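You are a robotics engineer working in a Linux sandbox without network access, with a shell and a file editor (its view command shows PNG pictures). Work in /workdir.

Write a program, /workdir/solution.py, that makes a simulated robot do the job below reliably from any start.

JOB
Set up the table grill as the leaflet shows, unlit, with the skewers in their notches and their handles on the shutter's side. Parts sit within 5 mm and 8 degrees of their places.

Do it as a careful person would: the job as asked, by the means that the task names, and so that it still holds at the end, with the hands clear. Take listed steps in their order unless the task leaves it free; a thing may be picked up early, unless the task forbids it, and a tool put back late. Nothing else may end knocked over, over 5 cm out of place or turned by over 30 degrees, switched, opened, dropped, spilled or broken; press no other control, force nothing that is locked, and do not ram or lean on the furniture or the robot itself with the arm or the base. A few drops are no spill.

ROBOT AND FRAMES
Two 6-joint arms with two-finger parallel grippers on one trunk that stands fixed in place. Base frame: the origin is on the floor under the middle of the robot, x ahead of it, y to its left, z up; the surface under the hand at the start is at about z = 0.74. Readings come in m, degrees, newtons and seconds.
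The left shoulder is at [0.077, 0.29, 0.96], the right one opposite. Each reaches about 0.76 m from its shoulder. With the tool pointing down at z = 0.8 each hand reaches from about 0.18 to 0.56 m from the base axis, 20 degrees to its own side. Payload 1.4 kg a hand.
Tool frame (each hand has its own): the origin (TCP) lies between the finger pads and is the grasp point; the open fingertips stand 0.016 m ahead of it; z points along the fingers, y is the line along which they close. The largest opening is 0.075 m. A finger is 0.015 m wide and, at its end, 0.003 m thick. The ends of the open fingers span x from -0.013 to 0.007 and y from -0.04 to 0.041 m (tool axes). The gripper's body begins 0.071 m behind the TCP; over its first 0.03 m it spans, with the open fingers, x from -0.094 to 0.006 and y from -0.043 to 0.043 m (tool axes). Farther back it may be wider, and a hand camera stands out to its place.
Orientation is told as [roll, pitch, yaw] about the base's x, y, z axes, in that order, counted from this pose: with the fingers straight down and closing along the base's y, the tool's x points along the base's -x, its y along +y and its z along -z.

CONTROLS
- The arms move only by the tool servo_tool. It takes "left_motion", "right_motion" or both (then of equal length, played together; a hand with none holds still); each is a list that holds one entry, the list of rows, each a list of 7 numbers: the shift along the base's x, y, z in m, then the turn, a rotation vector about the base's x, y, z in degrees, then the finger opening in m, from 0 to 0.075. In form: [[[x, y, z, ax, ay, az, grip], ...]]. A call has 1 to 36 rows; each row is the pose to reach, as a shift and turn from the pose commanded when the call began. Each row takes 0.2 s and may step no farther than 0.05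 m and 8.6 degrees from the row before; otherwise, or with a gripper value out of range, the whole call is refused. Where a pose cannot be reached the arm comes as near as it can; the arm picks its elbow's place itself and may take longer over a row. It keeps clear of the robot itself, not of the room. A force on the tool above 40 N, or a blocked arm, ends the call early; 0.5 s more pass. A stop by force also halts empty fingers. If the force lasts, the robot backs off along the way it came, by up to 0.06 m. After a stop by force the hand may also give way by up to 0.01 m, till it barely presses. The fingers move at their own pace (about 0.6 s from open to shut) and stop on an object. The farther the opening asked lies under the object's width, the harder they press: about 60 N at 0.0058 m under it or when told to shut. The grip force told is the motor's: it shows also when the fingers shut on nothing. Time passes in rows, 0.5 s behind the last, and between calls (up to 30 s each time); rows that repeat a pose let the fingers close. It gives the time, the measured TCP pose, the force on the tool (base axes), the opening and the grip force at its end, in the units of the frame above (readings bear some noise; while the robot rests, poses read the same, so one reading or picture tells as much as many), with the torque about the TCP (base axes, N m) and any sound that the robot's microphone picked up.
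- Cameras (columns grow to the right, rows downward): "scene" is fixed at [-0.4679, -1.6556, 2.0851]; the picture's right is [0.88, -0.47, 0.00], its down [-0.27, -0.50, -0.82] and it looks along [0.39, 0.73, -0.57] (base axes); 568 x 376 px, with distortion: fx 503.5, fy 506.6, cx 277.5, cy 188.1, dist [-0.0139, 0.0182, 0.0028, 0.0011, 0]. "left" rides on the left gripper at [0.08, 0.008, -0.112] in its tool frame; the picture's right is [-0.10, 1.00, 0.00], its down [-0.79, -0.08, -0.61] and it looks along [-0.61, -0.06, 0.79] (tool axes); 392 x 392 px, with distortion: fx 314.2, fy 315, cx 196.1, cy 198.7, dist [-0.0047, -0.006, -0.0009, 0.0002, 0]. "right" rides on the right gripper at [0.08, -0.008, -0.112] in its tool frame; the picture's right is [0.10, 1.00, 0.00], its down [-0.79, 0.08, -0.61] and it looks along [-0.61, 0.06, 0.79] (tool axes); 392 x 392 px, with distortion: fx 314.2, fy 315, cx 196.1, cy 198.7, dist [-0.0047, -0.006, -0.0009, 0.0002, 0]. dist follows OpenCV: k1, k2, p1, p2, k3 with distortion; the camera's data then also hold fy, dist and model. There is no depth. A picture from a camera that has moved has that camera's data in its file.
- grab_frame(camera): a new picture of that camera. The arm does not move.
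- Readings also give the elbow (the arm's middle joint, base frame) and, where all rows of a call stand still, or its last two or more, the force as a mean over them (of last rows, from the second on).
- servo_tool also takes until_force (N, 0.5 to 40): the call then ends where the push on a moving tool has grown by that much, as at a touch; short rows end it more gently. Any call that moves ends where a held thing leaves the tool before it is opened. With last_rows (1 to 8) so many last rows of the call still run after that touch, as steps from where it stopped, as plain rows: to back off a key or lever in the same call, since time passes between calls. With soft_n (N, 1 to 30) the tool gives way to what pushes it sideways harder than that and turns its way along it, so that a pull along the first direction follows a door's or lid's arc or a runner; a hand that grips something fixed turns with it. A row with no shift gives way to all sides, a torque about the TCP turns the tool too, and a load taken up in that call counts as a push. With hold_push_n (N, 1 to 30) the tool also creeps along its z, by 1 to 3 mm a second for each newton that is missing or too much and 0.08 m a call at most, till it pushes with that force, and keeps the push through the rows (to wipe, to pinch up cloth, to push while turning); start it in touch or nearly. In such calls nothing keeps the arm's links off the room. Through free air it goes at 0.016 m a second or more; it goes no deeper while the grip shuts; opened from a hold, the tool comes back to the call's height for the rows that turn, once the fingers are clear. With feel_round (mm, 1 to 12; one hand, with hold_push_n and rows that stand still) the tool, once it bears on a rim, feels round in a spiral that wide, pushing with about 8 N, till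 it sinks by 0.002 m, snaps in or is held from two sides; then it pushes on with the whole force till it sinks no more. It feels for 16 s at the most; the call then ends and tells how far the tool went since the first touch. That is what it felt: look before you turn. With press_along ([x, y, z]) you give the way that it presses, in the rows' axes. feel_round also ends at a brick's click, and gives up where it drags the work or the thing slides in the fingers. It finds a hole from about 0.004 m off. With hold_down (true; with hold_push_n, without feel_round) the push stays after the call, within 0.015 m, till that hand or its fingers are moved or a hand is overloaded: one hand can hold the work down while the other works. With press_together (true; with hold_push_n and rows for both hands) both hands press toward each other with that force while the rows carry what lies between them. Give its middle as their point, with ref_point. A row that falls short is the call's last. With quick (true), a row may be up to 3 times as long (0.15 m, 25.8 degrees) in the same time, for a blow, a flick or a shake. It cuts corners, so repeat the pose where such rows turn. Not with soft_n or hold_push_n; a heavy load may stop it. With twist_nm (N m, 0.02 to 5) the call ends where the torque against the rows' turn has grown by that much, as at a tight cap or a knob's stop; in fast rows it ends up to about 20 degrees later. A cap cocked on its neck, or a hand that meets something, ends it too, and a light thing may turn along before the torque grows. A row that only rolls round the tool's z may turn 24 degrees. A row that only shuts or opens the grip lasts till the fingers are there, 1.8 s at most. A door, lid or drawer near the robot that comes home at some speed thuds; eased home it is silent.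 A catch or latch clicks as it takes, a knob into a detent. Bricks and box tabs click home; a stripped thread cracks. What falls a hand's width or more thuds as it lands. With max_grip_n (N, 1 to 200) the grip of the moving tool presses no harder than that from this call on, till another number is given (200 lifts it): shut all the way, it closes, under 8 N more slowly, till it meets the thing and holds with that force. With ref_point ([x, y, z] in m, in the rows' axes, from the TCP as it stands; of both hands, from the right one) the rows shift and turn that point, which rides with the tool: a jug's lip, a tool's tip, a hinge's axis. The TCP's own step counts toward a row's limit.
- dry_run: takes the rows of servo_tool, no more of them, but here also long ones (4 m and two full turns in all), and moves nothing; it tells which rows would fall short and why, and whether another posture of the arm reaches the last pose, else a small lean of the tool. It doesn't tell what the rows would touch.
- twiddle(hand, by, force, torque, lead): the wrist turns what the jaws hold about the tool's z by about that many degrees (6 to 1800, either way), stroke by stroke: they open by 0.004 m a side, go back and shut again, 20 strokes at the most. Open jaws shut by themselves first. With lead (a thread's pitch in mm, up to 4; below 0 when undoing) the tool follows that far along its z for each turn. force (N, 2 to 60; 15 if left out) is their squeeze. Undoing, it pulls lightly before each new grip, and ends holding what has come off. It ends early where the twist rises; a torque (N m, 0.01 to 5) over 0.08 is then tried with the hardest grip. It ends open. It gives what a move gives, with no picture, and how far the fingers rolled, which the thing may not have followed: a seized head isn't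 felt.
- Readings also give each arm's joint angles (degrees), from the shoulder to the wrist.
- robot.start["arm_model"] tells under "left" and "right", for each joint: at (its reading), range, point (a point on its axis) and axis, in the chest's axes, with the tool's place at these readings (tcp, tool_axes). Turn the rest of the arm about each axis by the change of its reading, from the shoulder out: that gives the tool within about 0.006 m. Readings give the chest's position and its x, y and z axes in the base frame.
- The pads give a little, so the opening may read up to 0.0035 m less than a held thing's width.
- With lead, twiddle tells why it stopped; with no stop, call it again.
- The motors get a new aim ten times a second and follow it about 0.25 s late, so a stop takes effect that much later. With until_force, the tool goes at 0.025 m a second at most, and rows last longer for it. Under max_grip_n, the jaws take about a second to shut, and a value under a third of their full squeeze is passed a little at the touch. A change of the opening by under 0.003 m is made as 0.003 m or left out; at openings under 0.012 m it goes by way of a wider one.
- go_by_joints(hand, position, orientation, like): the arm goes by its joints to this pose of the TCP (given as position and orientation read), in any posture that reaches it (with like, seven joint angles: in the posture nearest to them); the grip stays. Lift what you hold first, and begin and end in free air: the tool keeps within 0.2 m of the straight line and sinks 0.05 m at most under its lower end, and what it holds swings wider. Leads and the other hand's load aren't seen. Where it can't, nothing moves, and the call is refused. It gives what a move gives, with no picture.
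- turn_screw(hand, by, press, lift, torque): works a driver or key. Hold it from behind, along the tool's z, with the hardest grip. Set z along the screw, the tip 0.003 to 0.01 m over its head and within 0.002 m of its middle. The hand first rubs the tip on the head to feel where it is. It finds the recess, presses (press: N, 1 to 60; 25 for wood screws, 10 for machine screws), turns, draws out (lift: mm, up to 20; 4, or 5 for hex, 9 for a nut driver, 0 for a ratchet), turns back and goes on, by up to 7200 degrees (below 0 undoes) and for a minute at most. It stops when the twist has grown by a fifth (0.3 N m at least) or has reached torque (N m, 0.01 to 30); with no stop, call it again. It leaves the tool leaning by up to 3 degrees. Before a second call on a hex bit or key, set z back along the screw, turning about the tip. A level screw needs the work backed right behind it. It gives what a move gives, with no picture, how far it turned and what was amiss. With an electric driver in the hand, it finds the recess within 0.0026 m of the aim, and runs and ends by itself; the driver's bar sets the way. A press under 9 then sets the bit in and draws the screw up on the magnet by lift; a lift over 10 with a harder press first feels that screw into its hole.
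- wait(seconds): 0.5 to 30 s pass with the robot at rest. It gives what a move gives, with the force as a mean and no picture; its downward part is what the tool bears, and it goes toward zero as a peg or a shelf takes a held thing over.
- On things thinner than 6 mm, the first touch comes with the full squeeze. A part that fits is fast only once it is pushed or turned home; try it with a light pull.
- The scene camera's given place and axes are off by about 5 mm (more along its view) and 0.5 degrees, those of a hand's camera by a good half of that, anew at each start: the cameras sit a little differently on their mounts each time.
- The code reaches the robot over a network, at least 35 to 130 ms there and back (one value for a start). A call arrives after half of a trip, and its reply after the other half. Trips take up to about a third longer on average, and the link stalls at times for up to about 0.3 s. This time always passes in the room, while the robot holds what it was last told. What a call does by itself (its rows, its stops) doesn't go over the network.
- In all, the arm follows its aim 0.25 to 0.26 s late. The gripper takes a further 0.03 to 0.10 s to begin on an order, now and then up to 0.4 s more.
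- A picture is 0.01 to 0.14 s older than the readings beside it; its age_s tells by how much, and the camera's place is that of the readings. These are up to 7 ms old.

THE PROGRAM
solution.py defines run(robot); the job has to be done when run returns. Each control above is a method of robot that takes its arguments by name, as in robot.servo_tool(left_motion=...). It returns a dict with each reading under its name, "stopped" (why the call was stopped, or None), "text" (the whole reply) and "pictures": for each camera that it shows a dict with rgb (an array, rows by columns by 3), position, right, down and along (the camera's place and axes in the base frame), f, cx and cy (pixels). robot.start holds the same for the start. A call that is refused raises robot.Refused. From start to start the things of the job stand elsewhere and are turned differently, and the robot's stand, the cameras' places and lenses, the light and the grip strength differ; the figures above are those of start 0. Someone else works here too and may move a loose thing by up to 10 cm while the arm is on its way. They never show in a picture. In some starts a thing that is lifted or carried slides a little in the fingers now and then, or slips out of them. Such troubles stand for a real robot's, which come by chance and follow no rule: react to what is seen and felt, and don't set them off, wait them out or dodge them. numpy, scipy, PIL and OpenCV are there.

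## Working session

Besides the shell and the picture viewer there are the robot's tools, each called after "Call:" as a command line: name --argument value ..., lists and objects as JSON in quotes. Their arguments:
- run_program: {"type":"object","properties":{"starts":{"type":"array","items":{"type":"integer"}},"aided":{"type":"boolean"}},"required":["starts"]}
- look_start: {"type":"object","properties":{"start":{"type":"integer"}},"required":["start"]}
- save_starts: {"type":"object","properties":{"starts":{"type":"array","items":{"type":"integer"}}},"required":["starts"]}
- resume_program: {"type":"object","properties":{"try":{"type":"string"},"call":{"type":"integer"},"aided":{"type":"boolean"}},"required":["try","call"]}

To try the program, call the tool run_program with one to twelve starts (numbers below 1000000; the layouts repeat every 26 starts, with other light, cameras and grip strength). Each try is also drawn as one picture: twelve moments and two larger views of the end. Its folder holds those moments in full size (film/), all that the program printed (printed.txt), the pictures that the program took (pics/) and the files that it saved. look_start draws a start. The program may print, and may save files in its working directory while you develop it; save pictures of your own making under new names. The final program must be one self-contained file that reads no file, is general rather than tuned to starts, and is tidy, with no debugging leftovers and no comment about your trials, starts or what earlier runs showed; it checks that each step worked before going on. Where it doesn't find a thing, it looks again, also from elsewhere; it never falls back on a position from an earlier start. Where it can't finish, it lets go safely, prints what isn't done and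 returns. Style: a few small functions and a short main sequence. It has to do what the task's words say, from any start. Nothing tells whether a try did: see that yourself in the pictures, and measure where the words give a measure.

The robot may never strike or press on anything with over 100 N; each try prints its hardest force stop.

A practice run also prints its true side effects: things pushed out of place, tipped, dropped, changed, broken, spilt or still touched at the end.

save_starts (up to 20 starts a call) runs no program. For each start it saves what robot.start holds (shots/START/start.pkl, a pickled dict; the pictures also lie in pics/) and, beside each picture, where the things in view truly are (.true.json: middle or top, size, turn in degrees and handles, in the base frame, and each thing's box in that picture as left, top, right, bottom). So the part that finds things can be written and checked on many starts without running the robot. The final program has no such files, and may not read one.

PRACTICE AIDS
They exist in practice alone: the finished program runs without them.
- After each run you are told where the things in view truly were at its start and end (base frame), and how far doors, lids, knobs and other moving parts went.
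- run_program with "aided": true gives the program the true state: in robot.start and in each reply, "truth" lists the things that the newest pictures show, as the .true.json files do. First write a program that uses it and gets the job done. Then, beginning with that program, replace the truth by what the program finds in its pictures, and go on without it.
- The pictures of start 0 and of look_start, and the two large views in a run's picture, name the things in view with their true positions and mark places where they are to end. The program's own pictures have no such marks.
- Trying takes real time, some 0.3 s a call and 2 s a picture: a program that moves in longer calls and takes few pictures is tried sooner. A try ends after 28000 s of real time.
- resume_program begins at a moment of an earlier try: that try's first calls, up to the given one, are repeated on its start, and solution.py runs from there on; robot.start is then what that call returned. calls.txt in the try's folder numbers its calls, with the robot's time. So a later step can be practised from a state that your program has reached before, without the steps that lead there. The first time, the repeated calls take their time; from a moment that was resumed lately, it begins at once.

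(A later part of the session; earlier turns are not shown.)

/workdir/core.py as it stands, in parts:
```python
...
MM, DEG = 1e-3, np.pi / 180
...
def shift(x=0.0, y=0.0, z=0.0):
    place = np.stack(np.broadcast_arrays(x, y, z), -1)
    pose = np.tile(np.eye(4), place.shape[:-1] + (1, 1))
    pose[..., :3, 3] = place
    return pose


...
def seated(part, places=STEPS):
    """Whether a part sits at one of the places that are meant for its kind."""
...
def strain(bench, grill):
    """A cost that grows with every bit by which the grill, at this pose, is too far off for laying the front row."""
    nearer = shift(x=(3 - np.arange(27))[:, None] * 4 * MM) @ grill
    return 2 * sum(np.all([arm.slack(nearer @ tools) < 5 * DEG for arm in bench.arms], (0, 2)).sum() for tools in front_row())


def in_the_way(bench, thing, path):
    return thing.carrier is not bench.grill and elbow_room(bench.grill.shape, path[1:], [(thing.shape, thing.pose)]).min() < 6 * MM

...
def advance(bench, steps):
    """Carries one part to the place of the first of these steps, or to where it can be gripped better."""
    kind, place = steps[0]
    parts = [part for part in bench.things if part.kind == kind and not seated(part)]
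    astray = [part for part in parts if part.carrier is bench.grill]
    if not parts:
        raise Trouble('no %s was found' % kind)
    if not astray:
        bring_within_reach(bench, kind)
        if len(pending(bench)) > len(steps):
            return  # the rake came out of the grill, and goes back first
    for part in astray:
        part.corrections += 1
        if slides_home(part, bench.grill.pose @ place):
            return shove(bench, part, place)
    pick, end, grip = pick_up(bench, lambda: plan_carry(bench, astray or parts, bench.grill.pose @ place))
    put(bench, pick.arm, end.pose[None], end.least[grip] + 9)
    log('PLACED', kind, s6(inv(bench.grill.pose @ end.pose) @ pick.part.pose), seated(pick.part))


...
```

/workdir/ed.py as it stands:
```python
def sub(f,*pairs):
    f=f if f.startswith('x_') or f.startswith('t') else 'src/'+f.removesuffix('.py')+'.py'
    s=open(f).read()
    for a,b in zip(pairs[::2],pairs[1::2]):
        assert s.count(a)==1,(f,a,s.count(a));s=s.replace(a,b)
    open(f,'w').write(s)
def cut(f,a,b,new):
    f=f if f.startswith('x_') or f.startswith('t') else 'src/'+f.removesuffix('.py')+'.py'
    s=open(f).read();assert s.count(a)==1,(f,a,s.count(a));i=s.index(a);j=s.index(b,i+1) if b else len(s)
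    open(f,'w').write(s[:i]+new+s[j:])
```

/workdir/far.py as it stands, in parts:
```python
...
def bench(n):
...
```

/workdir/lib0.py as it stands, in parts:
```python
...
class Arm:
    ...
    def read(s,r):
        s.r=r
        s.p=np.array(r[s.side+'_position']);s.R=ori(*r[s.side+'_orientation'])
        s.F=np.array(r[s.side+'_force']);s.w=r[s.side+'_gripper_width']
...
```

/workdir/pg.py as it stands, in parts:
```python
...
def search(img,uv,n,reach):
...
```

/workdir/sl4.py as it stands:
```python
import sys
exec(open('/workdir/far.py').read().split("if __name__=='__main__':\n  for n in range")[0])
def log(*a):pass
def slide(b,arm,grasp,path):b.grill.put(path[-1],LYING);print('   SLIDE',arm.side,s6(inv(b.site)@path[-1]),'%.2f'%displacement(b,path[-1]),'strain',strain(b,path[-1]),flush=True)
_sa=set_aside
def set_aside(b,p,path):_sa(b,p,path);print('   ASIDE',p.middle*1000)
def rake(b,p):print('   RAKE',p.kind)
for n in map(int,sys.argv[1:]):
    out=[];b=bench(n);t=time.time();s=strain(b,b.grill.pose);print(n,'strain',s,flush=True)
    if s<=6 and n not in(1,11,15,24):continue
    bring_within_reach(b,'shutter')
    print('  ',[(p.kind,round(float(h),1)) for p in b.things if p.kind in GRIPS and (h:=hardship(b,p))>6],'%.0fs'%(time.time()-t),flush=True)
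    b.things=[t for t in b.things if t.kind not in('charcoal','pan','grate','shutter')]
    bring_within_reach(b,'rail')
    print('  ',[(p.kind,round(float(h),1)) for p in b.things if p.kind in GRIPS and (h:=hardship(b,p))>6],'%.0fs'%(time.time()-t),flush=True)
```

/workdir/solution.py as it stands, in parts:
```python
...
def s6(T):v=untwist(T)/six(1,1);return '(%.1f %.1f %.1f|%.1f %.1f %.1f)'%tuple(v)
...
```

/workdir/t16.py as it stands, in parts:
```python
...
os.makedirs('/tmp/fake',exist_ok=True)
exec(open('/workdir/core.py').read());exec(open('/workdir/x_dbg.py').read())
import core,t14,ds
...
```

```bash
cd /workdir; grep -nE "PLACED|inspected|FAILED|TROUBLE|SEARCH|shoved" runs/030_start759/log.txt | cut -c1-170 | sed -n 5,60p; echo; grep -nE "PLACED|inspected|FAILED|TROUBLE|SEARCH|shoved" runs/030_start575/log.txt | cut -c1-170 | sed -n 7,28p
```

```text
196:[119] PLACED pan (0.2 -1.1 -0.5|0.1 0.0 0.1) True
245:[146]   inspected grate 0.77/0.77/0.77 err [-1.   0.2 -0.1] tilt 0 TRUE [-1.   1.6  0. ] yaw 0 tilt 0
246:[146] PLACED grate (-0.5 1.7 -0.1|-0.0 -0.1 0.2) True
296:[176]   inspected grate 0.85/0.86 err [ 0.2 -0.6 -0.1] tilt 0 TRUE [2.  1.6 0. ] yaw -1 tilt 0
297:[176] PLACED grate (0.7 0.9 -0.1|0.1 -0.1 -0.7) True
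321:[186] FAILED the charcoal was not gripped well
399:[242] TROUBLE in move : stopped in row 5 (left hand): the held thing left the tool; the commanded pose is now the measured one
400:[242] FAILED stopped in row 5 (left hand): the held thing left the tool; the commanded pose is now the measured one
510:[315]   inspected charcoal 1.00 err [ 0.8  0.7 -0.2] tilt 0 TRUE [1.  2.1 0.2] yaw -3 tilt 0
511:[315] PLACED charcoal (1.8 2.8 0.0|-0.0 0.0 177.5) True
561:[346]   inspected charcoal 0.90/0.87/0.81 err [-0.1 -1.2 -0.2] tilt 0 TRUE [1.  0.1 0.2] yaw 3 tilt 0
562:[346] PLACED charcoal (0.9 -1.1 -0.0|-0.0 0.0 -175.9) True
583:[359] TROUBLE in move : stopped in row 5 (left hand): the held thing left the tool; the commanded pose is now the measured one
584:[359] FAILED stopped in row 5 (left hand): the held thing left the tool; the commanded pose is now the measured one
653:[411] TROUBLE in go : stopped in row 4 (left hand): the held thing left the tool; the commanded pose is now the measured one
654:[411] FAILED stopped in row 4 (left hand): the held thing left the tool; the commanded pose is now the measured one
724:[464] TROUBLE in move : stopped in row 5 (left hand): the held thing left the tool; the commanded pose is now the measured one
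725:[464] FAILED stopped in row 5 (left hand): the held thing left the tool; the commanded pose is now the measured one
820:[533]   inspected charcoal 1.20 err [-0.2  0.1 -0.2] tilt 0 TRUE [-2.   1.1  0.2] yaw 0 tilt 0
821:[533] PLACED charcoal (-2.2 1.2 0.0|-0.0 0.0 0.6) True
828:[533] TROUBLE in cheapest : no way to handle the charcoal
829:[533] FAILED no way to handle the charcoal
917:[600] PLACED charcoal (0.0 -0.0 0.0|0.0 0.0 -0.0) False
966:[630]   inspected charcoal 1.10 err [-2.8 -1.1 -0.2] tilt 0 TRUE [3.  3.1 0.2] yaw 0 tilt 0
967:[630] PLACED charcoal (0.2 2.0 -0.0|0.0 0.0 -1.3) True
1016:[656]   inspected rail 0.77/0.80/0.80 err [-0.6 -0.   0.1] tilt 0 TRUE [2.  0.6 0.4] yaw 0 tilt 0
1017:[656] PLACED rail (1.4 0.8 0.5|0.0 -1.7 180.0) True
1064:[684]   inspected rail 0.98 err [ 0.2 -0.1 -0.4] tilt 0 TRUE [1.  0.6 0.4] yaw 0 tilt 0
1065:[684] PLACED rail (1.2 0.2 0.0|-1.1 0.0 0.1) True
1114:[711]   inspected chicken 0.78/0.67/0.64/0.62/0.79/0.78 err [ 0.4 -0.7  0. ] tilt 0 TRUE [1.  0.9 0.1] yaw 0 tilt 0
1115:[711] PLACED chicken (0.3 -0.8 0.4|3.4 -0.9 -0.1) True
1163:[738]   inspected leek 0.84/0.64/0.62/0.61/0.84 err [ 0.2 -1.4  1.7] tilt 0 TRUE [ 1.   1.9 -0.1] yaw 0 tilt 0
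1164:[738] PLACED leek (0.5 -1.6 1.6|-2.3 0.1 0.0) True
1208:[764]   inspected chicken 0.82/0.66/0.68/0.64/0.80/0.80 err [-0.4 -0.8  0. ] tilt 0 TRUE [1.  1.9 0.1] yaw 0 tilt 0
1209:[764] PLACED chicken (1.0 -0.3 0.1|1.6 -0.0 -0.2) True
1248:[788] PLACED leek (0.0 -0.0 0.0|-0.0 0.0 -0.0) False
1291:[816]   inspected leek 0.80/0.58/0.59/0.60/0.83/0.82 err [ 0.2 -1.2  0.3] tilt 0 TRUE [ 1.   2.9 -0.1] yaw 0 tilt 0
1292:[816] PLACED leek (1.7 -1.4 0.3|-0.8 -0.1 -0.1) True
1334:[842]   inspected chicken 0.79/0.65/0.59/0.67/0.77/0.78 err [-0.4 -1.  -0. ] tilt 0 TRUE [1.  1.9 0.1] yaw 0 tilt 0
1335:[842] PLACED chicken (0.9 -0.2 0.2|2.6 -0.3 -0.1) True

259:[158]   inspected grate 0.90/0.91 err [0.2 1.  0.1] tilt 0 TRUE [-0.  -1.4  0. ] yaw 0 tilt 0
260:[158] PLACED grate (-1.3 -0.5 0.1|0.1 -0.0 -0.4) True
283:[169] TROUBLE in go : stopped in row 9 (right hand): the held thing left the tool; the commanded pose is now the measured one
284:[169] FAILED stopped in row 9 (right hand): the held thing left the tool; the commanded pose is now the measured one
388:[243]   inspected charcoal 0.87/0.81/0.86 err [ 0.7  1.  -0.2] tilt 179 TRUE [ 1.  -1.9  0.2] yaw 0 tilt 179
389:[243] PLACED charcoal (1.7 -1.0 -0.0|-0.0 0.0 -0.2) True
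437:[272]   inspected charcoal 0.74/0.75/0.63 err [ 0.5 -0.1 -0.2] tilt 0 TRUE [2.  2.1 0.2] yaw 1 tilt 0
438:[272] PLACED charcoal (2.5 2.0 -0.0|0.0 0.0 -177.3) True
491:[304]   inspected charcoal 1.06 err [-1.6  1.1 -0.2] tilt 0 TRUE [0.  0.1 0.2] yaw 0 tilt 0
492:[304] PLACED charcoal (-1.6 1.1 -0.0|-0.0 -0.0 -180.0) True
544:[334]   inspected charcoal 0.79/0.81/0.64 err [-0.9  0.9 -0.2] tilt 0 TRUE [2.  1.1 0.2] yaw 1 tilt 0
545:[334] PLACED charcoal (1.1 2.0 -0.0|0.0 -0.0 -179.0) True
600:[361]   inspected rail 0.83/0.84/0.82 err [-1.2  0.7  0. ] tilt 0 TRUE [ 1.  -0.4  0.4] yaw 0 tilt 0
601:[361] PLACED rail (-0.2 0.5 0.4|1.1 -0.1 -0.0) True
651:[389]   inspected rail 0.94 err [-0.9 -1.  -0.4] tilt 0 TRUE [1.  0.6 0.4] yaw 0 tilt 0
652:[389] PLACED rail (0.1 -1.2 0.1|0.1 -6.1 -179.9) True
700:[416]   inspected chicken 0.78/0.72/0.72/0.73/0.79/0.79 err [-0.5 -0.1 -0.2] tilt 0 TRUE [ 0.  -0.1  0.1] yaw 0 tilt 0
701:[416] PLACED chicken (-0.3 0.6 -0.1|0.4 0.1 -0.0) True
748:[443]   inspected leek 0.92/0.65/0.64/0.63 err [-0.4 -0.1 -0.8] tilt 0 TRUE [ 1.  -1.1 -0.1] yaw 0 tilt 0
749:[443] PLACED leek (-1.2 -0.8 -0.9|-0.8 -0.2 -0.2) True
797:[472]   inspected chicken 0.85/0.72/0.66/0.72/0.85 err [-1.4  0.5  0.4] tilt 0 TRUE [2.  0.9 0.1] yaw 0 tilt 0
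798:[472] PLACED chicken (1.4 0.2 0.6|4.9 -0.0 -0.1) True
```

```bash
cd /workdir; cat > e43.py <<'EOF'
from ed import *
sub('i_slide','''    """A cost that grows with every bit by which the grill, at this pose, is too far off for laying the front row."""
    nearer = shift(x=(3 - np.arange(27))[:, None] * 4 * MM) @ grill
''','''    """A cost that grows with every bit by which the grill, at this pose, is too far off for laying the front row.

    The more often a part has had to be put right, the more reach is wanted to spare.
    """
    spare = 20 + 8 * max(thing.corrections * (not seated(thing)) for thing in bench.things)
    nearer = shift(x=np.arange(spare, -96, -4)[:, None] * MM) @ grill
''')
sub('j_main',"""    if not astray:
        bring""","""    if not astray or kind == 'charcoal' and astray[0].corrections:
        bring""")
EOF
PYTHONPATH=. python e43.py; cat > build.py <<'EOF'
import glob,sys,re
src=''.join(open(f).read() for f in sorted(glob.glob('/workdir/src/[a-y]_*.py')))
open('/workdir/core.py','w').write(src)
if sys.argv[1:]==['final']:
    src=re.sub(r'(?m)^ *log\(.*\n','',src);assert 's6(' not in src and not re.search(r'(?<![.\w])log\(',src);compile(src,'s','exec')
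if len(sys.argv)>1:
    open('/workdir/solution.py','w').write(src+''.join('\n\n'+open(f).read() for f in sys.argv[1:] if f!='final'))
EOF
python build.py final; export OMP_NUM_THREADS=1; (timeout 150 python t16.py 13 18 > /tmp/a.txt 2>&1 &  timeout 150 python sl4.py 8 16 23 13 18 > /tmp/b.txt 2>&1; wait); cat /tmp/a.txt /tmp/b.txt; grep -nE "barred . strain [1-9]|after|slide|RAKE|pushed ->|FAILED" runs/030_start250/log.txt | cut -c1-150
```

```text
13 134 318MB |1.7 shu l0.0 |5.6 pan r2.3 |2.4 gra l2.4 |1.5 gra r1.4 |2.5 cha l1.9 |4.3 cha r2.5 |8.1 cha l3.6 |6.4 cha r3.2 |2.9 rai l1.2 |0.2 rai l0.0 |0.3 chi l0.3 |1.3 lee l1.3 |1.2 chi l1.2 |5.0 lee l2.3 |16.2 chi l9.7 |1.9 chi l1.4
8 strain 62
   ASIDE [446.089 369.578 751.5  ]
   SLIDE right (11.0 -19.1 0.0|0.0 0.0 -16.4) 0.75 strain 22
   ASIDE [546.342 380.509 751.5  ]
   SLIDE right (19.9 -56.0 0.0|0.0 0.0 -8.6) 1.38 strain 8
   SLIDE left (-0.6 -64.0 0.0|0.0 0.0 0.8) 1.49 strain 2
   [('leek', 6.5), ('chicken', 14.1)] 41s
   SLIDE right (-0.9 -42.0 0.0|0.0 0.0 19.8) 0.98 strain 28
Traceback (most recent call last):
  File "/workdir/sl4.py", line 14, in <module>
    bring_within_reach(b,'rail')
    ~~~~~~~~~~~~~~~~~~^^^^^^^^^^
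  File "<string>", line 1945, in bring_within_reach
  File "/workdir/sl4.py", line 6, in set_aside
    def set_aside(b,p,path):_sa(b,p,path);print('   ASIDE',p.middle*1000)
                            ~~~^^^^^^^^^^
  File "<string>", line 1745, in set_aside
  File "<string>", line 1422, in pick_up
  File "<string>", line 1414, in seize
  File "<string>", line 1742, in plan
  File "<string>", line 31, in cheapest
  File "<string>", line 100, in g
  File "<string>", line 1285, in cheapest
ValueError: attempt to get argmin of an empty sequence
74:[55] barred 1 strain 42
125:[55]   after (-19.0 -32.9 0.0|-0.0 -0.0 28.4) 32.0 92.0 10
141:[62]   slide short [-12.9   7.5  -0. ] [ 8.7 -3.5  0.8]
143:[63]   slide short [-6.5  5.3 -0. ] [ 9.4 -6.8  0.3]
145:[64]   slide short [-1.8  3.6 -0. ] [11.2 -8.5 -0.9]
147:[65]   slide short [-0.2  2.5 -0. ] [10.7 -9.  -0.7]
167:[70] barred 0 strain 14
187:[70]   after (-19.0 -32.9 0.0|0.0 0.0 -28.4) 43.136329650878906 52.0 0
244:[101]   slide short [-6.1  1.8 -0. ] [ 7.5 -2.3  0.1]
246:[102]   slide short [-0.1  1.  -0. ] [ 5.8 -3.7  0.2]
772:[414]   slide short [32.  -3.7  0. ] [-16.9   3.1   4.2]
774:[415]   slide short [30.7 -3.9  0. ] [-9.3 -0.6  8.2]
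776:[416]   slide short [28.6 -4.   0. ] [-19.2   5.3   4. ]
778:[417]   slide short [25.4 -3.6  0. ] [-21.4   5.4   5.5]
780:[418]   slide short [21.9 -2.3  0. ] [-7.7 -3.  10. ]
782:[419]   slide short [21.3 -2.6  0. ] [-20.8   1.5   6.5]
784:[420]   slide short [20.6 -3.4  0. ] [-7.5 -5.2 11.6]
797:[432]   slide short [32.4 -3.6  0. ] [-16.5   4.3   3.2]
799:[433]   slide short [31.1 -3.7  0. ] [-6.7 -0.1  7.5]
801:[434]   slide short [28.5 -3.9  0. ] [-20.1   4.5   4.9]
803:[435]   slide short [25.6 -3.   0. ] [-21.    3.8   5. ]
805:[436]   slide short [20.5 -1.5  0. ] [-20.9   2.1   6.6]
807:[437]   slide short [20.5 -1.9  0. ] [-19.9   1.7   7. ]
809:[438]   slide short [19.2 -2.2  0. ] [-8.7 -3.8 10.4]
822:[450]   slide short [32.8 -4.1  0. ] [-17.6   5.3   2.8]
824:[451]   slide short [31.3 -4.4  0. ] [-17.    3.    4.3]
826:[452]   slide short [29.2 -3.9  0. ] [-13.1  -1.2   5.8]
828:[453]   slide short [26.  -3.2  0. ] [-11.4  -0.9   6.9]
830:[454]   slide short [20.6 -1.5  0. ] [-6.8 -4.3 10.3]
832:[455]   slide short [19.5 -1.5  0. ] [-9.6 -4.4  8.4]
834:[456]   slide short [19.2 -2.   0. ] [-20.3   0.1   5.2]
847:[469]   slide short [56.3  7.4  0. ] [-21.   -0.1  16.5]
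849:[470]   slide short [54.5  7.5  0. ] [-12.5   2.   19.9]
851:[471]   slide short [8.5 3.5 0. ] [-5.1  1.3  6.8]
853:[472]   slide short [7.3 3.5 0. ] [-6.3  1.1 12.5]
855:[473]   slide short [6.7 2.9 0. ] [-5.   0.5 13.6]
857:[474]   slide short [6.2 2.7 0. ] [-6.   0.4 15. ]
859:[475]   slide short [6.2 2.6 0. ] [-15.9  -2.2  12.6]
872:[488]   slide short [ 32.1 -12.8   0. ] [-10.9   1.5  14.8]
874:[489]   slide short [ 31.2 -11.8   0. ] [-18.5   7.9  13.7]
876:[490]   slide short [ 29.6 -11.3   0. ] [-19.5   8.8  14.9]
878:[491]   slide short [ 27.8 -11.2   0. ] [-20.7   9.3  15.9]
880:[492]   slide short [ 23.1 -10.6   0. ] [-10.1   4.1  20.1]
882:[493]   slide short [16.2 -7.7  0. ] [-17.3  10.2  18.4]
884:[494]   slide short [15.8 -8.   0. ] [-17.5   8.2  20.9]
897:[506]   slide short [ 31.6 -13.1   0. ] [-16.4   4.5  10.9]
899:[507]   slide short [ 30.7 -12.    0. ] [-16.3   7.9  14.9]
901:[508]   slide short [ 29.3 -11.9   0. ] [-18.7   8.7  16.2]
903:[509]   slide short [ 27.5 -11.4   0. ] [-19.4  10.3  17.5]
905:[510]   slide short [ 22.  -10.9   0. ] [-19.    8.5  16.3]
907:[511]   slide short [15.9 -8.9  0. ] [-9.1  3.8 21.9]
909:[512]   slide short [15.4 -8.7  0. ] [-9.3  5.3 22.7]
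922:[524]   slide short [45.6 11.3  0. ] [-14.9  -7.3  15.7]
924:[525]   slide short [43.7 10.3  0. ] [-12.7  -9.3  18. ]
926:[526]   slide short [41.5  9.8  0. ] [-21.6  -7.8  15.5]
928:[527]   slide short [37.7  8.3  0. ] [-12.6 -10.7  19.3]
930:[528]   slide short [9.1 2.8 0. ] [-7.6 -6.4 13.5]
932:[529]   slide short [5.7 1.8 0. ] [-10.3 -10.2  16. ]
934:[530]   slide short [1.9 2.2 0. ] [-18.9  -6.   13.8]
946:[537] barred 0 strain 4
967:[537] RAKE goals (757.3 256.1 739.8|0.2 -0.2 133.3) (749.8 268.5 739.8|0.2 -0.2 131.9) (751.0 267.7 739.8|0.2 -0.2 136.8)
981:[547] RAKE leek (776.7 268.9 739.8|0.2 -0.2 106.7) left 0.0 8.533025e-05 (23.0 0.0 30.4|-0.0 -179.9 -0.0)
985:[548] FAILED stopped in row 3 (left hand): the held thing left the tool; the commanded pose is now the measured one
1046:[597] barred 0 strain 4
1067:[597] RAKE goals (760.2 269.2 739.9|0.0 -0.1 132.9) (757.2 281.0 739.9|0.0 -0.1 131.4) (751.6 273.3 739.9|0.0 -0.1 133.4)
1081:[607] RAKE leek (773.0 269.7 739.9|0.0 -0.0 106.5) left 0.0 7.645569e-06 (-22.5 0.0 29.1|-180.0 0.0 0.1)
1094:[617]   pushed -> (751.7 261.5 740.0|-0.1 -0.0 120.2) err [-2.7  6.2  0.2] tilt 0 rail (24.0 0.0 30.3|-179.1 -0.4 -2.3)
1454:[828] FAILED stopped in row 5 (left hand): the held thing left the tool; the commanded pose is now the measured one
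1505:[874] FAILED something is in the way to the leek
```

```bash
cd /workdir; cat src/a_geo.py src/b_see.py
```

```text
"""Sets up the table grill as its leaflet shows.

The hand cameras find every part by fitting its shape to their pictures. The same fits calibrate the arms, so that
grips and placings, which are planned clear of everything around, land within about a millimetre.
Lengths are in metres and angles in radians, except in the tables of measures (millimetres and degrees).
"""
import itertools
from collections import Counter, namedtuple
from contextlib import suppress
from copy import copy
from functools import cached_property, lru_cache
from types import SimpleNamespace

import cv2
import numpy as np
from numpy.linalg import inv, norm
from scipy.linalg import block_diag
from scipy.ndimage import maximum_filter
from scipy.sparse.csgraph import dijkstra
from scipy.spatial.transform import Rotation
from scipy.special import expit, softmax

MM, DEG = 1e-3, np.pi / 180
TABLE = 0.74
OPEN = 0.075
X, Y, Z = 0, 1, 2
RNG = np.random.default_rng(0)


class Trouble(Exception):
    """A step did not work out."""


SETBACKS = Trouble, ValueError  # the latter: a fit or a plan with nothing to go by


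# ---------------------------------------------------------------- poses (4 x 4, any number of them at once)

def shift(x=0.0, y=0.0, z=0.0):
    place = np.stack(np.broadcast_arrays(x, y, z), -1)
    pose = np.tile(np.eye(4), place.shape[:-1] + (1, 1))
    pose[..., :3, 3] = place
    return pose


def turn(axis, angle):
    pose = np.tile(np.eye(4), np.shape(angle) + (1, 1))
    i, j = (axis + 1) % 3, (axis + 2) % 3
    pose[..., i, i] = pose[..., j, j] = np.cos(angle)
    pose[..., j, i], pose[..., i, j] = np.sin(angle), -np.sin(angle)
    return pose


def twist(move):
    """The pose made of a shift and a rotation vector."""
    pose = shift(move[..., 0], move[..., 1], move[..., 2])
    pose[..., :3, :3] = Rotation.from_rotvec(move[..., 3:].reshape(-1, 3)).as_matrix().reshape(pose[..., :3, :3].shape)
    return pose


def untwist(pose):
    turns = Rotation.from_matrix(pose[..., :3, :3].reshape(-1, 3, 3)).as_rotvec()
    return np.concatenate([pose[..., :3, 3], turns.reshape(pose[..., :3, 3].shape)], -1)


def apply(pose, points):
    return points @ np.swapaxes(pose[..., :3, :3], -1, -2) + pose[..., None, :3, 3]


def unit(vectors):
    return vectors / (norm(vectors, axis=-1, keepdims=True) + 1e-12)


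def six(millimetres, degrees):
    """Three lengths and three angles; one number stands for all three."""
    return np.r_[np.broadcast_to(millimetres, 3) * MM, np.broadcast_to(degrees, 3) * DEG]


def combinations(*choices):
    """One flat array for each list of choices, together holding every combination."""
    return [grid.ravel() for grid in np.meshgrid(*choices, indexing='ij')]


def between(start, end, step=0.01, angle=3 * DEG):
    """The poses of a straight move, without its start."""
    move = untwist(inv(start) @ end)
    count = int(max(norm(move[:3]) / step, norm(move[3:]) / angle)) + 1
    return start @ twist(np.arange(1, count + 1)[:, None] / count * move)


# ---------------------------------------------------------------- shapes

def box_distance(points, boxes):
    """Signed distance of points (..., 3) from each of the boxes (n, 3, 2)."""
    x, y, z = (np.maximum(boxes[:, i, 0] - points[..., i, None], points[..., i, None] - boxes[:, i, 1]) for i in range(3))
    return np.sqrt(x.clip(0) ** 2 + y.clip(0) ** 2 + z.clip(0) ** 2) + np.minimum(np.maximum(np.maximum(x, y), z), 0)


def box_edges(boxes, step):
    """Points on the outer and inner edges of a union of boxes, the edges' directions, and the ways out of the solid."""
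    edges = [np.zeros((3, 0, 3))]
    for box, axis, a, b in itertools.product(boxes, range(3), (0, 1), (0, 1)):
        way, u, v = np.roll(np.eye(3), -axis, 0)
        count = int(np.ptp(box[axis]) / step + 0.5)
        along = box[axis, 0] + np.ptp(box[axis]) * (np.arange(count) + 0.5) / max(count, 1)
        line = along[:, None] * way + u * box[:, a] + v * box[:, b]
        sides = np.array([u + v, u - v, v - u, -u - v])
        filled = (box_distance(line[:, None] + 0.2 * MM * sides, boxes) < 0).any(-1)
        edges.append(np.stack([line, 0 * line + way, filled @ -sides])[:, filled.sum(1) % 2 == 1])
    return np.concatenate(edges, 1)


def mirrored(boxes, axis):
    """The boxes (x from, x to, y from, y to, z from, z to) and their mirror images."""
    images = np.array(boxes, float).reshape(-1, 3, 2)
    images[:, axis] = -images[:, axis, ::-1]
    return list(boxes) + images.reshape(-1, 6).tolist()


def lump(middle, half, profile, squareness, axis=X):
    """The corners of a rounded body: rings round an axis, scaled as the profile says."""
    angle = np.arange(16) * np.pi / 8
    ring = np.stack([np.cos(angle), np.sin(angle)], 1)
    ring /= norm(ring, squareness, axis=1, keepdims=True)
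    points = [(side * along, *(scale * point)) for along, scale in profile for side in (-1, 1) for point in ring]
    return np.roll(points, axis, 1) * half + middle


class Shape:
    """A union of boxes and rounded lumps, given in millimetres."""

    def __init__(self, boxes=(), lumps=(), step=3):
        self.boxes = np.reshape(boxes, (-1, 3, 2)) * MM
        self.lumps = [np.array(points) * MM for points in lumps]
        self.step = step * MM
        around = np.reshape([np.stack([p.min(0), p.max(0)], 1) for p in self.lumps], (-1, 3, 2))
        self.solids = np.concatenate([self.boxes, around])
        self.cores = np.concatenate([self.boxes, around + np.ptp(around, axis=2)[..., None] * [0.12, -0.12]])
        self.bounds = np.stack([self.solids[..., 0].min(0), self.solids[..., 1].max(0)], 1)
        self.middle, self.size = self.bounds.mean(1), np.ptp(self.bounds, axis=1)
        self.foot = np.array(list(itertools.product(*self.bounds[:2], [0])))

    @cached_property
    def edges(self):
        return box_edges(self.boxes, self.step)

    @cached_property
    def skin(self):
        """Points that stand for the shape in checks for clearance."""
        return np.vstack([box_edges(self.boxes, 5 * MM)[0][::2], *(points[::2] for points in self.lumps)])

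    def rolled(self, angle):
        """The shape's pose when it is turned about the line through its middle."""
        return shift(z=self.middle[Z]) @ turn(X, angle) @ shift(z=-self.middle[Z])

    def lowest(self, pose):
        return apply(pose, self.skin)[..., Z].min(-1)

    def outline(self, eye):
        """Points on the edges and the lumps' contours as seen from eye, their directions, and how far they may swell."""
        parts = [self.edges * np.reshape((1, 1, 0.35 * MM), (3, 1, 1))]
        for corners in self.lumps:
            middle = corners.mean(0)
            rays = (corners - eye) @ np.linalg.svd([middle - eye])[2].T
            flat = (rays[:, 1:] / np.abs(rays[:, :1]) * norm(middle - eye)).astype(np.float32)
            ring = cv2.convexHull(flat, returnPoints=False)[:, 0]
            ring = np.r_[ring, ring[0]]
            length = np.r_[0, np.cumsum(norm(np.diff(flat[ring], axis=0), axis=1))]
            along = np.arange(self.step / 2, length[-1], self.step)
            points = np.stack([np.interp(along, length, c) for c in corners[ring].T], 1)
            ways = unit(np.diff(corners[ring], axis=0)[np.searchsorted(length, along) - 1])
            outs = unit(np.cross(ways, points - eye))
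            parts.append([points, ways, outs * np.sign(np.sum(outs * (points - middle))) * 0.8 * MM])
        return np.concatenate(parts, 1)


def hidden(points, eye, boxes):
    """Whether a box lies between the eye and each point."""
    way = (eye - points)[..., None, :] + 1e-9
    a, b = (boxes[..., 0] + 1e-4 - points[..., None, :]) / way, (boxes[..., 1] - 1e-4 - points[..., None, :]) / way
    enter, leave = np.minimum(a, b).max(-1), np.maximum(a, b).min(-1)
    return ((leave > np.maximum(enter, 0.01)) & (enter < 1)).any(-1)


def skewer_shape(pieces):
    return Shape([(-70, 66, -1.6, 1.6, 8.9, 12.1), (-100, -70, -4.5, 4.5, 8.5, 12.5)], pieces, 2.5)


# Each shape stands on z = 0 with its length along x. The grill's shutter side is -y; a skewer's handle is at -x.
SHAPES = {
    'grill': Shape(
        [(-130, 130, -50, 50, 6, 20.5), (-31.9, 31.9, -76.9, -66, 12, 16.6)]
        + mirrored([(-130, 130, 50, 66, 6, 100), (-114, 114, 40, 50, 20.5, 46)], Y)
        + mirrored([(114, 130, -50, 50, 20.5, 86.6), (114, 130, -37.8, 37.8, 86.6, 100), (102, 114, -40, 40, 20.5, 46),
                    (114, 130, 48.2, 50, 86.6, 100), (114, 130, -50, -48.2, 86.6, 100), (84, 96, -66.8, -66, 8, 84),
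                    (29.3, 31.9, -76.9, -66, 16.6, 45), (21.1, 29.3, -76.9, -74.4, 16.6, 45)], X), step=4),
    'shutter': Shape([(-28, 28, -3, 3, 0, 45)], step=2),
    'holder': Shape([(-36, 36, -16, 16, 0, 4)] + mirrored([(-36, 36, 4.2, 16, 4, 16)], Y)
                    + mirrored([(29.5, 36, -4.2, 4.2, 4, 16)], X)),
    'pan': Shape([(-100, 100, -38, 38, 0, 2.5), (-18, 18, -2.7, 2.7, 2.5, 24)]
                 + mirrored([(-100, 100, 36, 38, 2.5, 10)], Y) + mirrored([(98, 100, -36, 36, 2.5, 10)], X)),
    'grate': Shape([(-55, 55, -9.2, 9.2, 0, 5.3), (-15.5, 15.5, -3.6, 3.6, 5.3, 24)]
                   + mirrored([(-55, 55, 40, 48.5, 0, 5.3)], Y)
                   + mirrored([(45.2, 55, -40, 40, 0, 5.3)]
                              + [(x - 4.15, x + 4.15, -40, 40, 0, 5.3) for x in (7.05, 21.15, 35.25)], X)),
    'charcoal': Shape(lumps=[lump((0, 0, 11.5), (42.5, 12.5, 11.5), [(1, .5), (.92, .72), (.7, .94), (.3, 1)], 3)]),
    'rail': Shape([(-130, 130, -4.5, 4.5, 0, 17.5)]
                  + mirrored([(x + 2.6, end - 2.6, -4.5, 4.5, 17.5, 20.5) for x, end in ((0, 44), (44, 88), (88, 132.6))]
                             + [(x + 6, end - 6, -4.5, 4.5, 20.5, 24) for x, end in ((0, 44), (44, 88), (88, 133))], X)),
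    'chicken': skewer_shape([lump((x, 0, z), half, [(1, .55), (.75, .88), (.3, 1)], 2.8) for x, z, *half in (
        (-22.5, 9.8, 13.3, 14.4, 11.9), (0.3, 10.8, 12.5, 14.5, 11.9), (25.8, 9.6, 11.2, 13.3, 11.4))]),
    'leek': skewer_shape([lump((x, 0, 10.5), (10.7, 14.4, 10.7), [(1, .93), (.94, 1)], 2, Y) for x in (-23, 0.7, 24.4)]),
    'platter': Shape([(-95, 95, -130, 130, 0, 4)] + mirrored([(-87, 87, 126, 130, 4, 8)], Y)
                     + mirrored([(91, 95, -122, 122, 4, 8)], X), step=6),
    'leaflet': Shape([(-215, 215, 0, 60, -30, 335)], step=6),
    # Where the hands never go, seen from the grill: its work place ends there.
    'beyond': Shape([(-1400, -480, -900, 900, -100, 900), (410, 900, -280, 400, 0, 35), (450, 900, 150, 400, 0, 350)]),
    # Where things may be that have not been found yet, seen from the grill and from the robot.
    'unsurveyed': Shape([(-900, 900, -300, 400, 0, 60), (-330, 270, 170, 400, 0, 120), (-330, 270, 230, 400, 0, 300)]),
    'unknown': Shape([(150, 900, -900, 900, 700, 850), (520, 900, -900, 900, 700, 1050)]),
    'hand': Shape([(-95, 115, -60, 60, -280, 20)]),
    'trunk': Shape([(-100, 175, -430, 430, 783, 873)]),
    'shoulders': Shape([(-110, -30, -40, 40, 866, 1700)] + mirrored([(10, 115, 250, 350, 866, 1000)], Y)),
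}


def clearance(points, radii, obstacles):
    """How far each set of balls (m, n, 3) stays from the table and the obstacles (shape, pose); exact up to 3 cm."""
    radii = np.broadcast_to(radii, points.shape[:-1])
    gap = np.minimum((points[..., Z] - TABLE - radii).min(1), 0.03)
    middles = points.mean(1)
    sizes = (norm(points[:1] - middles[:1, None], axis=2) + radii[:1]).max(initial=0)
    for shape, pose in obstacles:
        back = inv(pose)
        sets = np.flatnonzero(box_distance(apply(back, middles), shape.bounds[None])[:, 0] - sizes < gap.clip(0))
        local = apply(back, points[sets])
        out = np.abs(local - shape.middle) - shape.size / 2
        out = np.maximum(np.maximum(out[..., X], out[..., Y]), out[..., Z]) - radii[sets]
        rows, balls = np.nonzero(out < gap[sets, None].clip(0))
        np.minimum.at(gap, sets[rows], box_distance(local[rows, balls], shape.solids).min(-1) - radii[rows, balls])
    return gap


def elbow_room(shape, poses, obstacles):
    """How far a shape at each of the poses stays from the obstacles, leaving the table aside."""
    up = shift(z=0.03)
    return np.concatenate([clearance(apply(up @ some, shape.skin), 0.0, [(other, up @ pose) for other, pose in obstacles])
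                           for some in np.array_split(poses, len(poses) // 500 + 1)])


# ---------------------------------------------------------------- the arm and its gripper

DOWN = turn(Y, np.pi)  # the tool pointing straight down, its camera on the robot's side
LINKS = [((0, 0, 0), Z), ((0.02, 0, 0), Y), ((0, 0, 0.264), Y), ((-0.06, 0, 0.245), Y), ((0, 0, 0.0739), X),
         ((0, 0, 0), Z)]
FLANGE = shift(0.0441, 0, 0.1663)
LIMITS = np.array([(-135, -70, 37, -86, -75, -116), (135, 116, 165, 86, 75, 116)]) * DEG
TIP = 16 * MM
SIGHT_LINE = unit(np.array([-0.08, 0, 0.123]))  # from the camera to the pads, in the tool's frame
# Cross-sections of a finger: z, x from, x to, and y from, y to as counted from the pad.
FINGER = np.array([(16, -5, 6, 0, 2.5), (-11, -29, 6, 0.5, 7.5), (-32, -49, 6, 1, 16), (-45, -70, 6, 1.3, 21),
                   (-53, -94, 6, 1.5, 24), (-70, -94, 6, 1.5, 24)]) * MM


def chain(joints):
    """The frames of the six joints and of the tool, seen from the arm's foot."""
    frames = [np.eye(4)]
    for i, (offset, axis) in enumerate(LINKS):
        frames.append(frames[-1] @ shift(*offset) @ turn(axis, joints[..., i]))
    return frames[1:] + [frames[-1] @ FLANGE]


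def solve_joints(tool, least_bend=0.0):
    """The joint angles for tool poses seen from the arm's foot; the elbow keeps the least bend if the arm is too short."""
    upper, fore, bend, link = 0.264, np.hypot(0.06, 0.245), np.arctan2(0.06, 0.245), 0.0739
    wrist = (tool @ inv(FLANGE))[..., :3, 3]
    heading = np.arctan2(wrist[..., Y], wrist[..., X])
    hand = turn(Z, -heading) @ tool
    pitch = np.arctan2(hand[..., X, Z], hand[..., Z, Z]) % (2 * np.pi)
    out = np.hypot(wrist[..., X], wrist[..., Y]) - 0.02 - link * np.sin(pitch)
    up = wrist[..., Z] - link * np.cos(pitch)
    cosine = np.clip((out ** 2 + up ** 2 - upper ** 2 - fore ** 2) / (2 * upper * fore), -1, np.cos(least_bend))
    elbow = np.arccos(cosine)
    shoulder = np.arctan2(out, up) - np.arctan2(fore * np.sin(elbow), upper + fore * cosine)
    return np.stack([heading, shoulder, elbow + bend, pitch - shoulder - elbow - bend,
                     -np.arcsin(hand[..., Y, Z].clip(-1, 1)), np.arctan2(hand[..., Y, X], hand[..., Y, Y])], -1)


def finger_pieces(width):
    """The corners of the convex pieces of both fingers, those at the tips first."""
    return [np.array([(x, side * (width / 2 + y), z) for z, *spans in FINGER[i:i + 2]
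                      for x in spans[:2] for y in spans[2:]]) for i in range(len(FINGER) - 1) for side in (-1, 1)]


@lru_cache(maxsize=None)
def hand_balls():
    """Points that cover the shut gripper and its camera in the tool's frame, how they move as it opens, and radii."""
    balls = []
    for z, side in itertools.product(np.r_[16:-30:-4, -34:-72:-9] * MM, (-1, 1)):
        x0, x1, y0, y1 = (np.interp(-z, -FINGER[:, 0], column) for column in FINGER[:, 1:].T)
        balls += [(x, side * y1, z, side / 2, 0) for x in np.linspace(x0, x1, int((x1 - x0) / 0.018) + 2)]
        balls += [(x, side * y0, z, side / 2, 0) for x in (x0, x1)]
    balls += [(x, y, -0.079, 0, 0.009) for x in np.linspace(-0.086, -0.002, 7) for y in (-0.036, 0, 0.036)]
    balls += [(-0.044, 0, -0.11, 0, 0.035), (-0.044, 0, -0.166, 0, 0.05), (0.087, 0, -0.122, 0, 0.021)]
    balls = np.array(balls + [(x, 0, -0.118, 0, 0.008) for x in (0, 0.02, 0.04, 0.06)])
    return balls[:, :3], balls[:, 3:4] * (0, 1, 0), balls[:, 4]


# ---------------------------------------------------------------- pictures

def camera_pose(picture):
    pose = shift(*picture['position'])
    pose[:3, :3] = Rotation.from_matrix(np.array([picture[key] for key in ('right', 'down', 'along')]).T).as_matrix()
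    return pose


def project(lens, points):
    """The pixels of points given in the camera's frame."""
    depth = np.maximum(points[..., Z], 1e-3)
    x, y = (points[..., X] / depth).clip(-1.5, 1.5), (points[..., Y] / depth).clip(-1.5, 1.5)
    k1, k2, p1, p2 = lens['dist'][:4]
    r = x * x + y * y
    scale = 1 + k1 * r + k2 * r * r
    return np.stack([lens['cx'] + lens['f'] * (x * scale + 2 * p1 * x * y + p2 * (r + 2 * x * x)),
                     lens['cy'] + lens['fy'] * (y * scale + p1 * (r + 2 * y * y) + 2 * p2 * x * y)], -1)


def lookup(image, pixels):
    """The image's values at the pixels, nought outside."""
    column, row = np.moveaxis(np.rint(pixels).astype(int), -1, 0)
    height, width = image.shape[-2:]
    inside = (column >= 0) & (column < width) & (row >= 0) & (row < height)
    return image[..., row.clip(0, height - 1), column.clip(0, width - 1)] * inside


def unobstructed(lens, mount, width):
    """Which pixels the hand's own gripper leaves free."""
    free = np.zeros(lens['rgb'].shape[:2], np.uint8)
    free[1:-1, 1:-1] = 1
    body = np.array(list(itertools.product((-0.094, 0.007), (-0.07, 0.07), (-0.064, -0.09))))
    for piece in finger_pieces(width) + [body]:
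        cv2.fillConvexPoly(free, cv2.convexHull(np.rint(project(lens, apply(inv(mount), piece))).astype(np.int32)), 0)
    return cv2.erode(free, np.ones((7, 7), np.uint8)) > 0


DARK, PALE, RED, AMBER, GREEN = range(5)
# Charcoal is as dark as the grates, but it darkens towards its contour and hides their slots. What speaks for it, every
# 1.5 mm from well inside the contour to just outside: a rise in brightness, an edge along it, and an edge across it.
SHADING = np.array([(-4, -4, -5, -4, 2, 5, 3, 2, 2), (0, 0, -2, -1, 2, 4, 8, 5, 0), (0, 0, 0, -2, -6, -6, -2, 2, 1)])


class View:
    """A picture of a hand camera, and the means to fit shapes to it."""

    def __init__(self, picture, free):
        self.picture, self.free = picture, free
        self.tones = cv2.GaussianBlur(np.sqrt(picture['rgb'].astype(np.float32)), (0, 0), 0.7)
        self.logs = np.log(cv2.GaussianBlur(picture['rgb'].astype(np.float32), (0, 0), 0.8) + 4)

    @cached_property
    def edge_maps(self):
        """For two blurs and twelve directions, how much edge there is near each pixel."""
        dx, dy = (cv2.Sobel(self.tones, cv2.CV_32F, *order) / 8 for order in ((1, 0), (0, 1)))
        strongest = (dx * dx + dy * dy).argmax(-1)[..., None]
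        dx, dy = (np.take_along_axis(d, strongest, -1)[..., 0] for d in (dx, dy))
        strength, angle = np.minimum(np.hypot(dx, dy), 0.4) * self.free, np.arctan2(dy, dx)
        sharp = [strength * np.square(np.square(np.square(np.cos(angle - k * np.pi / 12)))) for k in range(12)]
        return [[np.uint8(cv2.GaussianBlur(edges, (0, 0), blur) * 630) for edges in sharp] for blur in (2.5, 1.3)]

    @cached_property
    def colours(self):
        """How well each pixel suits each of the COLOURS, judged against the wood of the table."""
        light, warm, green = np.moveaxis(self.logs @ np.float32([[1 / 3, 1, -0.45], [1 / 3, 0, 1], [1 / 3, -1, -0.55]]), -1, 0)
        wood = self.free * np.exp(-((warm - 0.42) / 0.12) ** 2 - ((green - 0.02) / 0.05) ** 2) + 1e-6
        for _ in range(3):
            warm, green = warm - np.average(warm, weights=wood), green - np.average(green, weights=wood)
            wood = self.free * np.exp(-(warm / 0.09) ** 2 - (green / 0.025) ** 2) + 1e-6
        warm = warm - (cv2.medianBlur(np.uint8(warm.clip(0, 0.3) * 255), 101) / 255) * (warm / 0.1).clip(0, 1)  # shade is warmer
        light = light - np.average(light, weights=wood)
        light = light - cv2.blur(light * wood, (91, 91)) / (cv2.blur(wood, (91, 91)) + 0.01)
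        grey = expit((0.17 * np.minimum(abs(light), 0.9) - 0.17 - warm) / 0.03) * expit((0.04 - green) / 0.02)
        ruddy, yellow = expit((warm - 0.2) / 0.05), expit((green - 0.09 * warm + 0.01) / 0.02)
        leek = expit((green - 0.09) / 0.02) * expit((0.2 - warm) / 0.04)
        return np.float32([grey * expit(-light / 0.06), grey * expit(light / 0.06), ruddy * (1 - yellow), ruddy * yellow, leek])

    def nearest_edges(self, pixels, normals, reach):
        """How far along each normal the likeliest edge lies, and whether there is one."""
        steps = np.arange(-reach - 1, reach + 1.1, 0.5)
        across = pixels[:, None] + steps[:, None] * normals[:, None]
        profile = np.mean([cv2.remap(self.tones, (across + k * normals[:, None, ::-1] * (1, -1)).astype(np.float32),
                                     None, cv2.INTER_LINEAR, borderMode=cv2.BORDER_REPLICATE) for k in range(-2, 3)], 0)
        slope = norm(profile[:, 2:] - profile[:, :-2], axis=-1)
        before, here, after, steps = slope[:, :-2], slope[:, 1:-1], slope[:, 2:], steps[2:-2]
        peaks = (here >= before) & (here > after) & (here > 0.2)
        score = peaks * np.minimum(here, 1.5) * np.exp(-(steps / reach) ** 2)
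        best = np.arange(len(pixels)), score.argmax(1)
        fine = 0.25 * (before - after)[best] / np.minimum((before - 2 * here + after)[best], -1e-6)
        return steps[best[1]] + fine.clip(-0.25, 0.25), peaks[best]


class Sight:
    """The outline of a shape in a view. The shape's pose is given in the camera's frame, as are those of the blockers."""

    def __init__(self, view, shape, pose, blockers):
        self.view, self.shape, self.pose, self.blockers = view, shape, pose, blockers
        points, ways, swells = shape.outline(inv(pose)[:3, 3])
        seen = lookup(view.free, project(view.picture, apply(pose, points)))
        for other, place in [(shape, pose), *blockers]:
            local, eye = apply(inv(place) @ pose, points), inv(place)[:3, 3]
            if other is shape or hidden(local[seen], eye, other.bounds[None]).any():
                seen[seen] = ~hidden(local[seen], eye, other.cores)
        self.points, self.swells, rough = points[seen], swells[seen], np.flatnonzero(seen) >= shape.edges.shape[1]
        along = np.diff(project(view.picture, apply(pose, self.points + np.multiply.outer((0, MM), ways[seen]))), axis=0)[0]
        normals, self.weights = unit(along)[:, ::-1] * (-1, 1), np.minimum(norm(along, axis=1), 1) + 1e-9
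        # A lump's contour may be some pixels off; points that run in a rare direction have more votes.
        self.normals = normals * (1 + rough * 0.6 * MM * view.picture['f'] / norm(apply(pose, self.points), axis=1))[:, None]
        rarity = np.sum(normals @ inv(normals.T * self.weights @ normals + 3 * np.eye(2)) * normals, 1)
        self.votes = np.sqrt(self.weights) * (1 + self.weights.sum() * rarity)

    def moved(self, move):
        return Sight(self.view, self.shape, self.pose @ twist(move), self.blockers)

    def scores(self, level, moves):
        """How well the outline lies on blurred edges after each of the twists."""
        marks = np.cumsum(self.votes)
        some = np.searchsorted(marks, np.linspace(0, marks[-1], 120, endpoint=False))
        bins = np.rint(np.arctan2(*self.normals[some].T[::-1]) * 12 / np.pi).astype(int) % 12
        pixels = project(self.view.picture, apply(self.pose @ twist(moves), self.points[some]))
        return sum(lookup(edges, pixels[:, bins == k]).sum(1) for k, edges in enumerate(self.view.edge_maps[level]))

    def shading(self, moves):
        """How much the picture looks like charcoal along the outline after each of the twists, on the scale of a share."""
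        outs, (out, along) = unit(self.swells), combinations(np.arange(-9, 5, 1.5) * MM, (-MM, 0, MM))
        ways = unit(np.cross(outs, self.points - inv(self.pose)[:3, 3]))
        points = self.points[:, None] + out[:, None] * outs[:, None] + along[:, None] * ways[:, None]
        pixels = np.float32(project(self.view.picture, apply(self.pose @ twist(moves), points.reshape(-1, 3))))
        light = cv2.remap(self.view.logs.mean(-1), pixels, None, cv2.INTER_LINEAR, borderMode=cv2.BORDER_REPLICATE)
        light = light.reshape(len(moves), -1, 10, 3)
        rise, across = np.tanh(np.diff(light.mean(-1)) / 0.2), np.tanh(abs(light[..., :-1, 2] - light[..., :-1, 0]) / 0.3)
        return (rise @ SHADING[0] + abs(rise) @ SHADING[1] + across @ SHADING[2]) @ self.votes / self.votes.mean() / 950

    def misfits(self, poses, swells, reach):
        """For each point: how a step from the first pose and swell to each later one moves it across the outline, how far
        off the nearest edge lies, how far that can be trusted, and its votes."""
        pixels = project(self.view.picture, apply(poses, self.points + swells[:, None, None] * self.swells))
        offsets, found = self.view.nearest_edges(pixels[0], self.normals, reach)
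        steps = np.sum((pixels[1:] - pixels[0]) * self.normals, -1) / np.sum(self.normals ** 2, -1)
        return np.c_[steps.T, offsets, found * self.weights * min(2, 300 / len(found)), self.votes]


def fit(sights, spread):
    """The twist that lays a shape on the pictures, its covariance, and the share of the outline that fits."""
    return max((fine_fit(sights, spread, start) for start in [np.zeros(6), *rough_fits(sights, spread)]),
               key=lambda fit: fit[2] - 0.004 * fit[0] @ inv(spread) @ fit[0])


def fit_with_leeway(sights, spread, leeways, jumps=(), method=fit):
    """A fit, and by which of the leeways it takes the shape to have moved: by none, unless that fits clearly better.

    The jumps are other poses in which the shape may lie, seen from the expected one.
    """
    best, merit, still = None, -1, np.zeros(6)
    for penalty, leeway, jump in [(0, still, still), *((0.06, still, jump) for jump in map(untwist, jumps)),
                                  *((0.08 * rank, leeway, still) for rank, leeway in enumerate(leeways, 1))]:
        if merit < 1 - penalty:
            move, left, share = method([sight.moved(jump) for sight in sights], spread + np.diag(leeway ** 2))
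            if share - penalty > merit:
                best, merit = (untwist(twist(jump) @ twist(move)), left, share, leeway), share - penalty
    return best


def fit_charcoal(sights, spread):
    """Like fit, for a stick of charcoal in the grill."""
    best, root = np.zeros((1, 6)), np.linalg.cholesky(spread)
    for scale in (1, 0.3, 0.15, 0.1):
        tries = np.resize(best, (600, 6)) + scale * RNG.normal(size=(600, 6)) @ root.T
        seen = [sight for sight in (sight.moved(best[0]) for sight in sights) if len(sight.points) >= 12]
        scores = sum(sight.shading(tries - best[0]) for sight in seen) / len(sights)
        scores = scores - 0.023 * np.sum(tries @ inv(spread) * tries, 1)
        best = tries[np.argsort(-scores)[:int(12 + 20 * scale)]]
    return np.median(best, 0), spread / 36, scores.max()


def rough_fits(sights, spread):
    """A few unlike twists, out of many drawn from the spread (a covariance), that lay the outline on edges."""
    sights, best = [sight for sight in sights if len(sight.points) >= 12], np.zeros((1, 6))
    for level, scale, count in ((0, 1.3, 1500), (0, 0.35, 600), (1, 0.2, 600), (1, 0.1, 600)) * bool(sights):
        tries = np.resize(best, (count, 6)) + scale * RNG.normal(size=(count, 6)) @ np.linalg.cholesky(spread).T
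        scores = sum(sight.scores(level, tries) for sight in sights) * (1 - 0.004 * np.sum(tries @ inv(spread) * tries, 1))
        tries, best = tries[np.argsort(-scores)], []
        pixels = np.hstack([project(s.view.picture, apply(s.pose @ twist(tries), s.shape.foot)) for s in sights])
        while len(tries) and len(best) < 20:
            best.append(tries[0])
            unlike = norm(pixels - pixels[0], axis=2).mean(1) > 4
            tries, pixels = tries[unlike], pixels[unlike]
    return best[:5]


def fine_fit(sights, spread, start):
    move, firmness = np.r_[start, 0], inv(block_diag(spread, 1))
    poses, sights = [sight.pose for sight in sights], [sight.moved(start) for sight in sights]
    for reach in (4, 3, 2, 2, 1.5):
        nudged = move + 1e-5 * np.eye(8, 7, -1)
        rows = [sight.misfits(pose @ twist(nudged[:, :6]), nudged[:, 6], reach)
                for pose, sight in zip(poses, sights) if len(sight.points) >= 12]
        if not rows:
            return np.zeros(6), spread, 0.0
        rows = np.vstack(rows)
        slopes, (offsets, weights, votes), step = rows[:, :7] / 1e-5, rows[:, 7:].T, np.zeros(7)
        for _ in range(5):
            misfit = offsets - slopes @ step
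            trust = weights / (1 + (misfit / (0.35 * reach)) ** 2)
            left = inv(slopes.T * trust @ slopes + firmness)
            step = left @ (slopes.T @ (trust * offsets) - firmness @ move)
        move = move + step
    return move[:6], left[:6, :6], np.average((weights > 0) & (np.abs(misfit) < 1), weights=votes)
```

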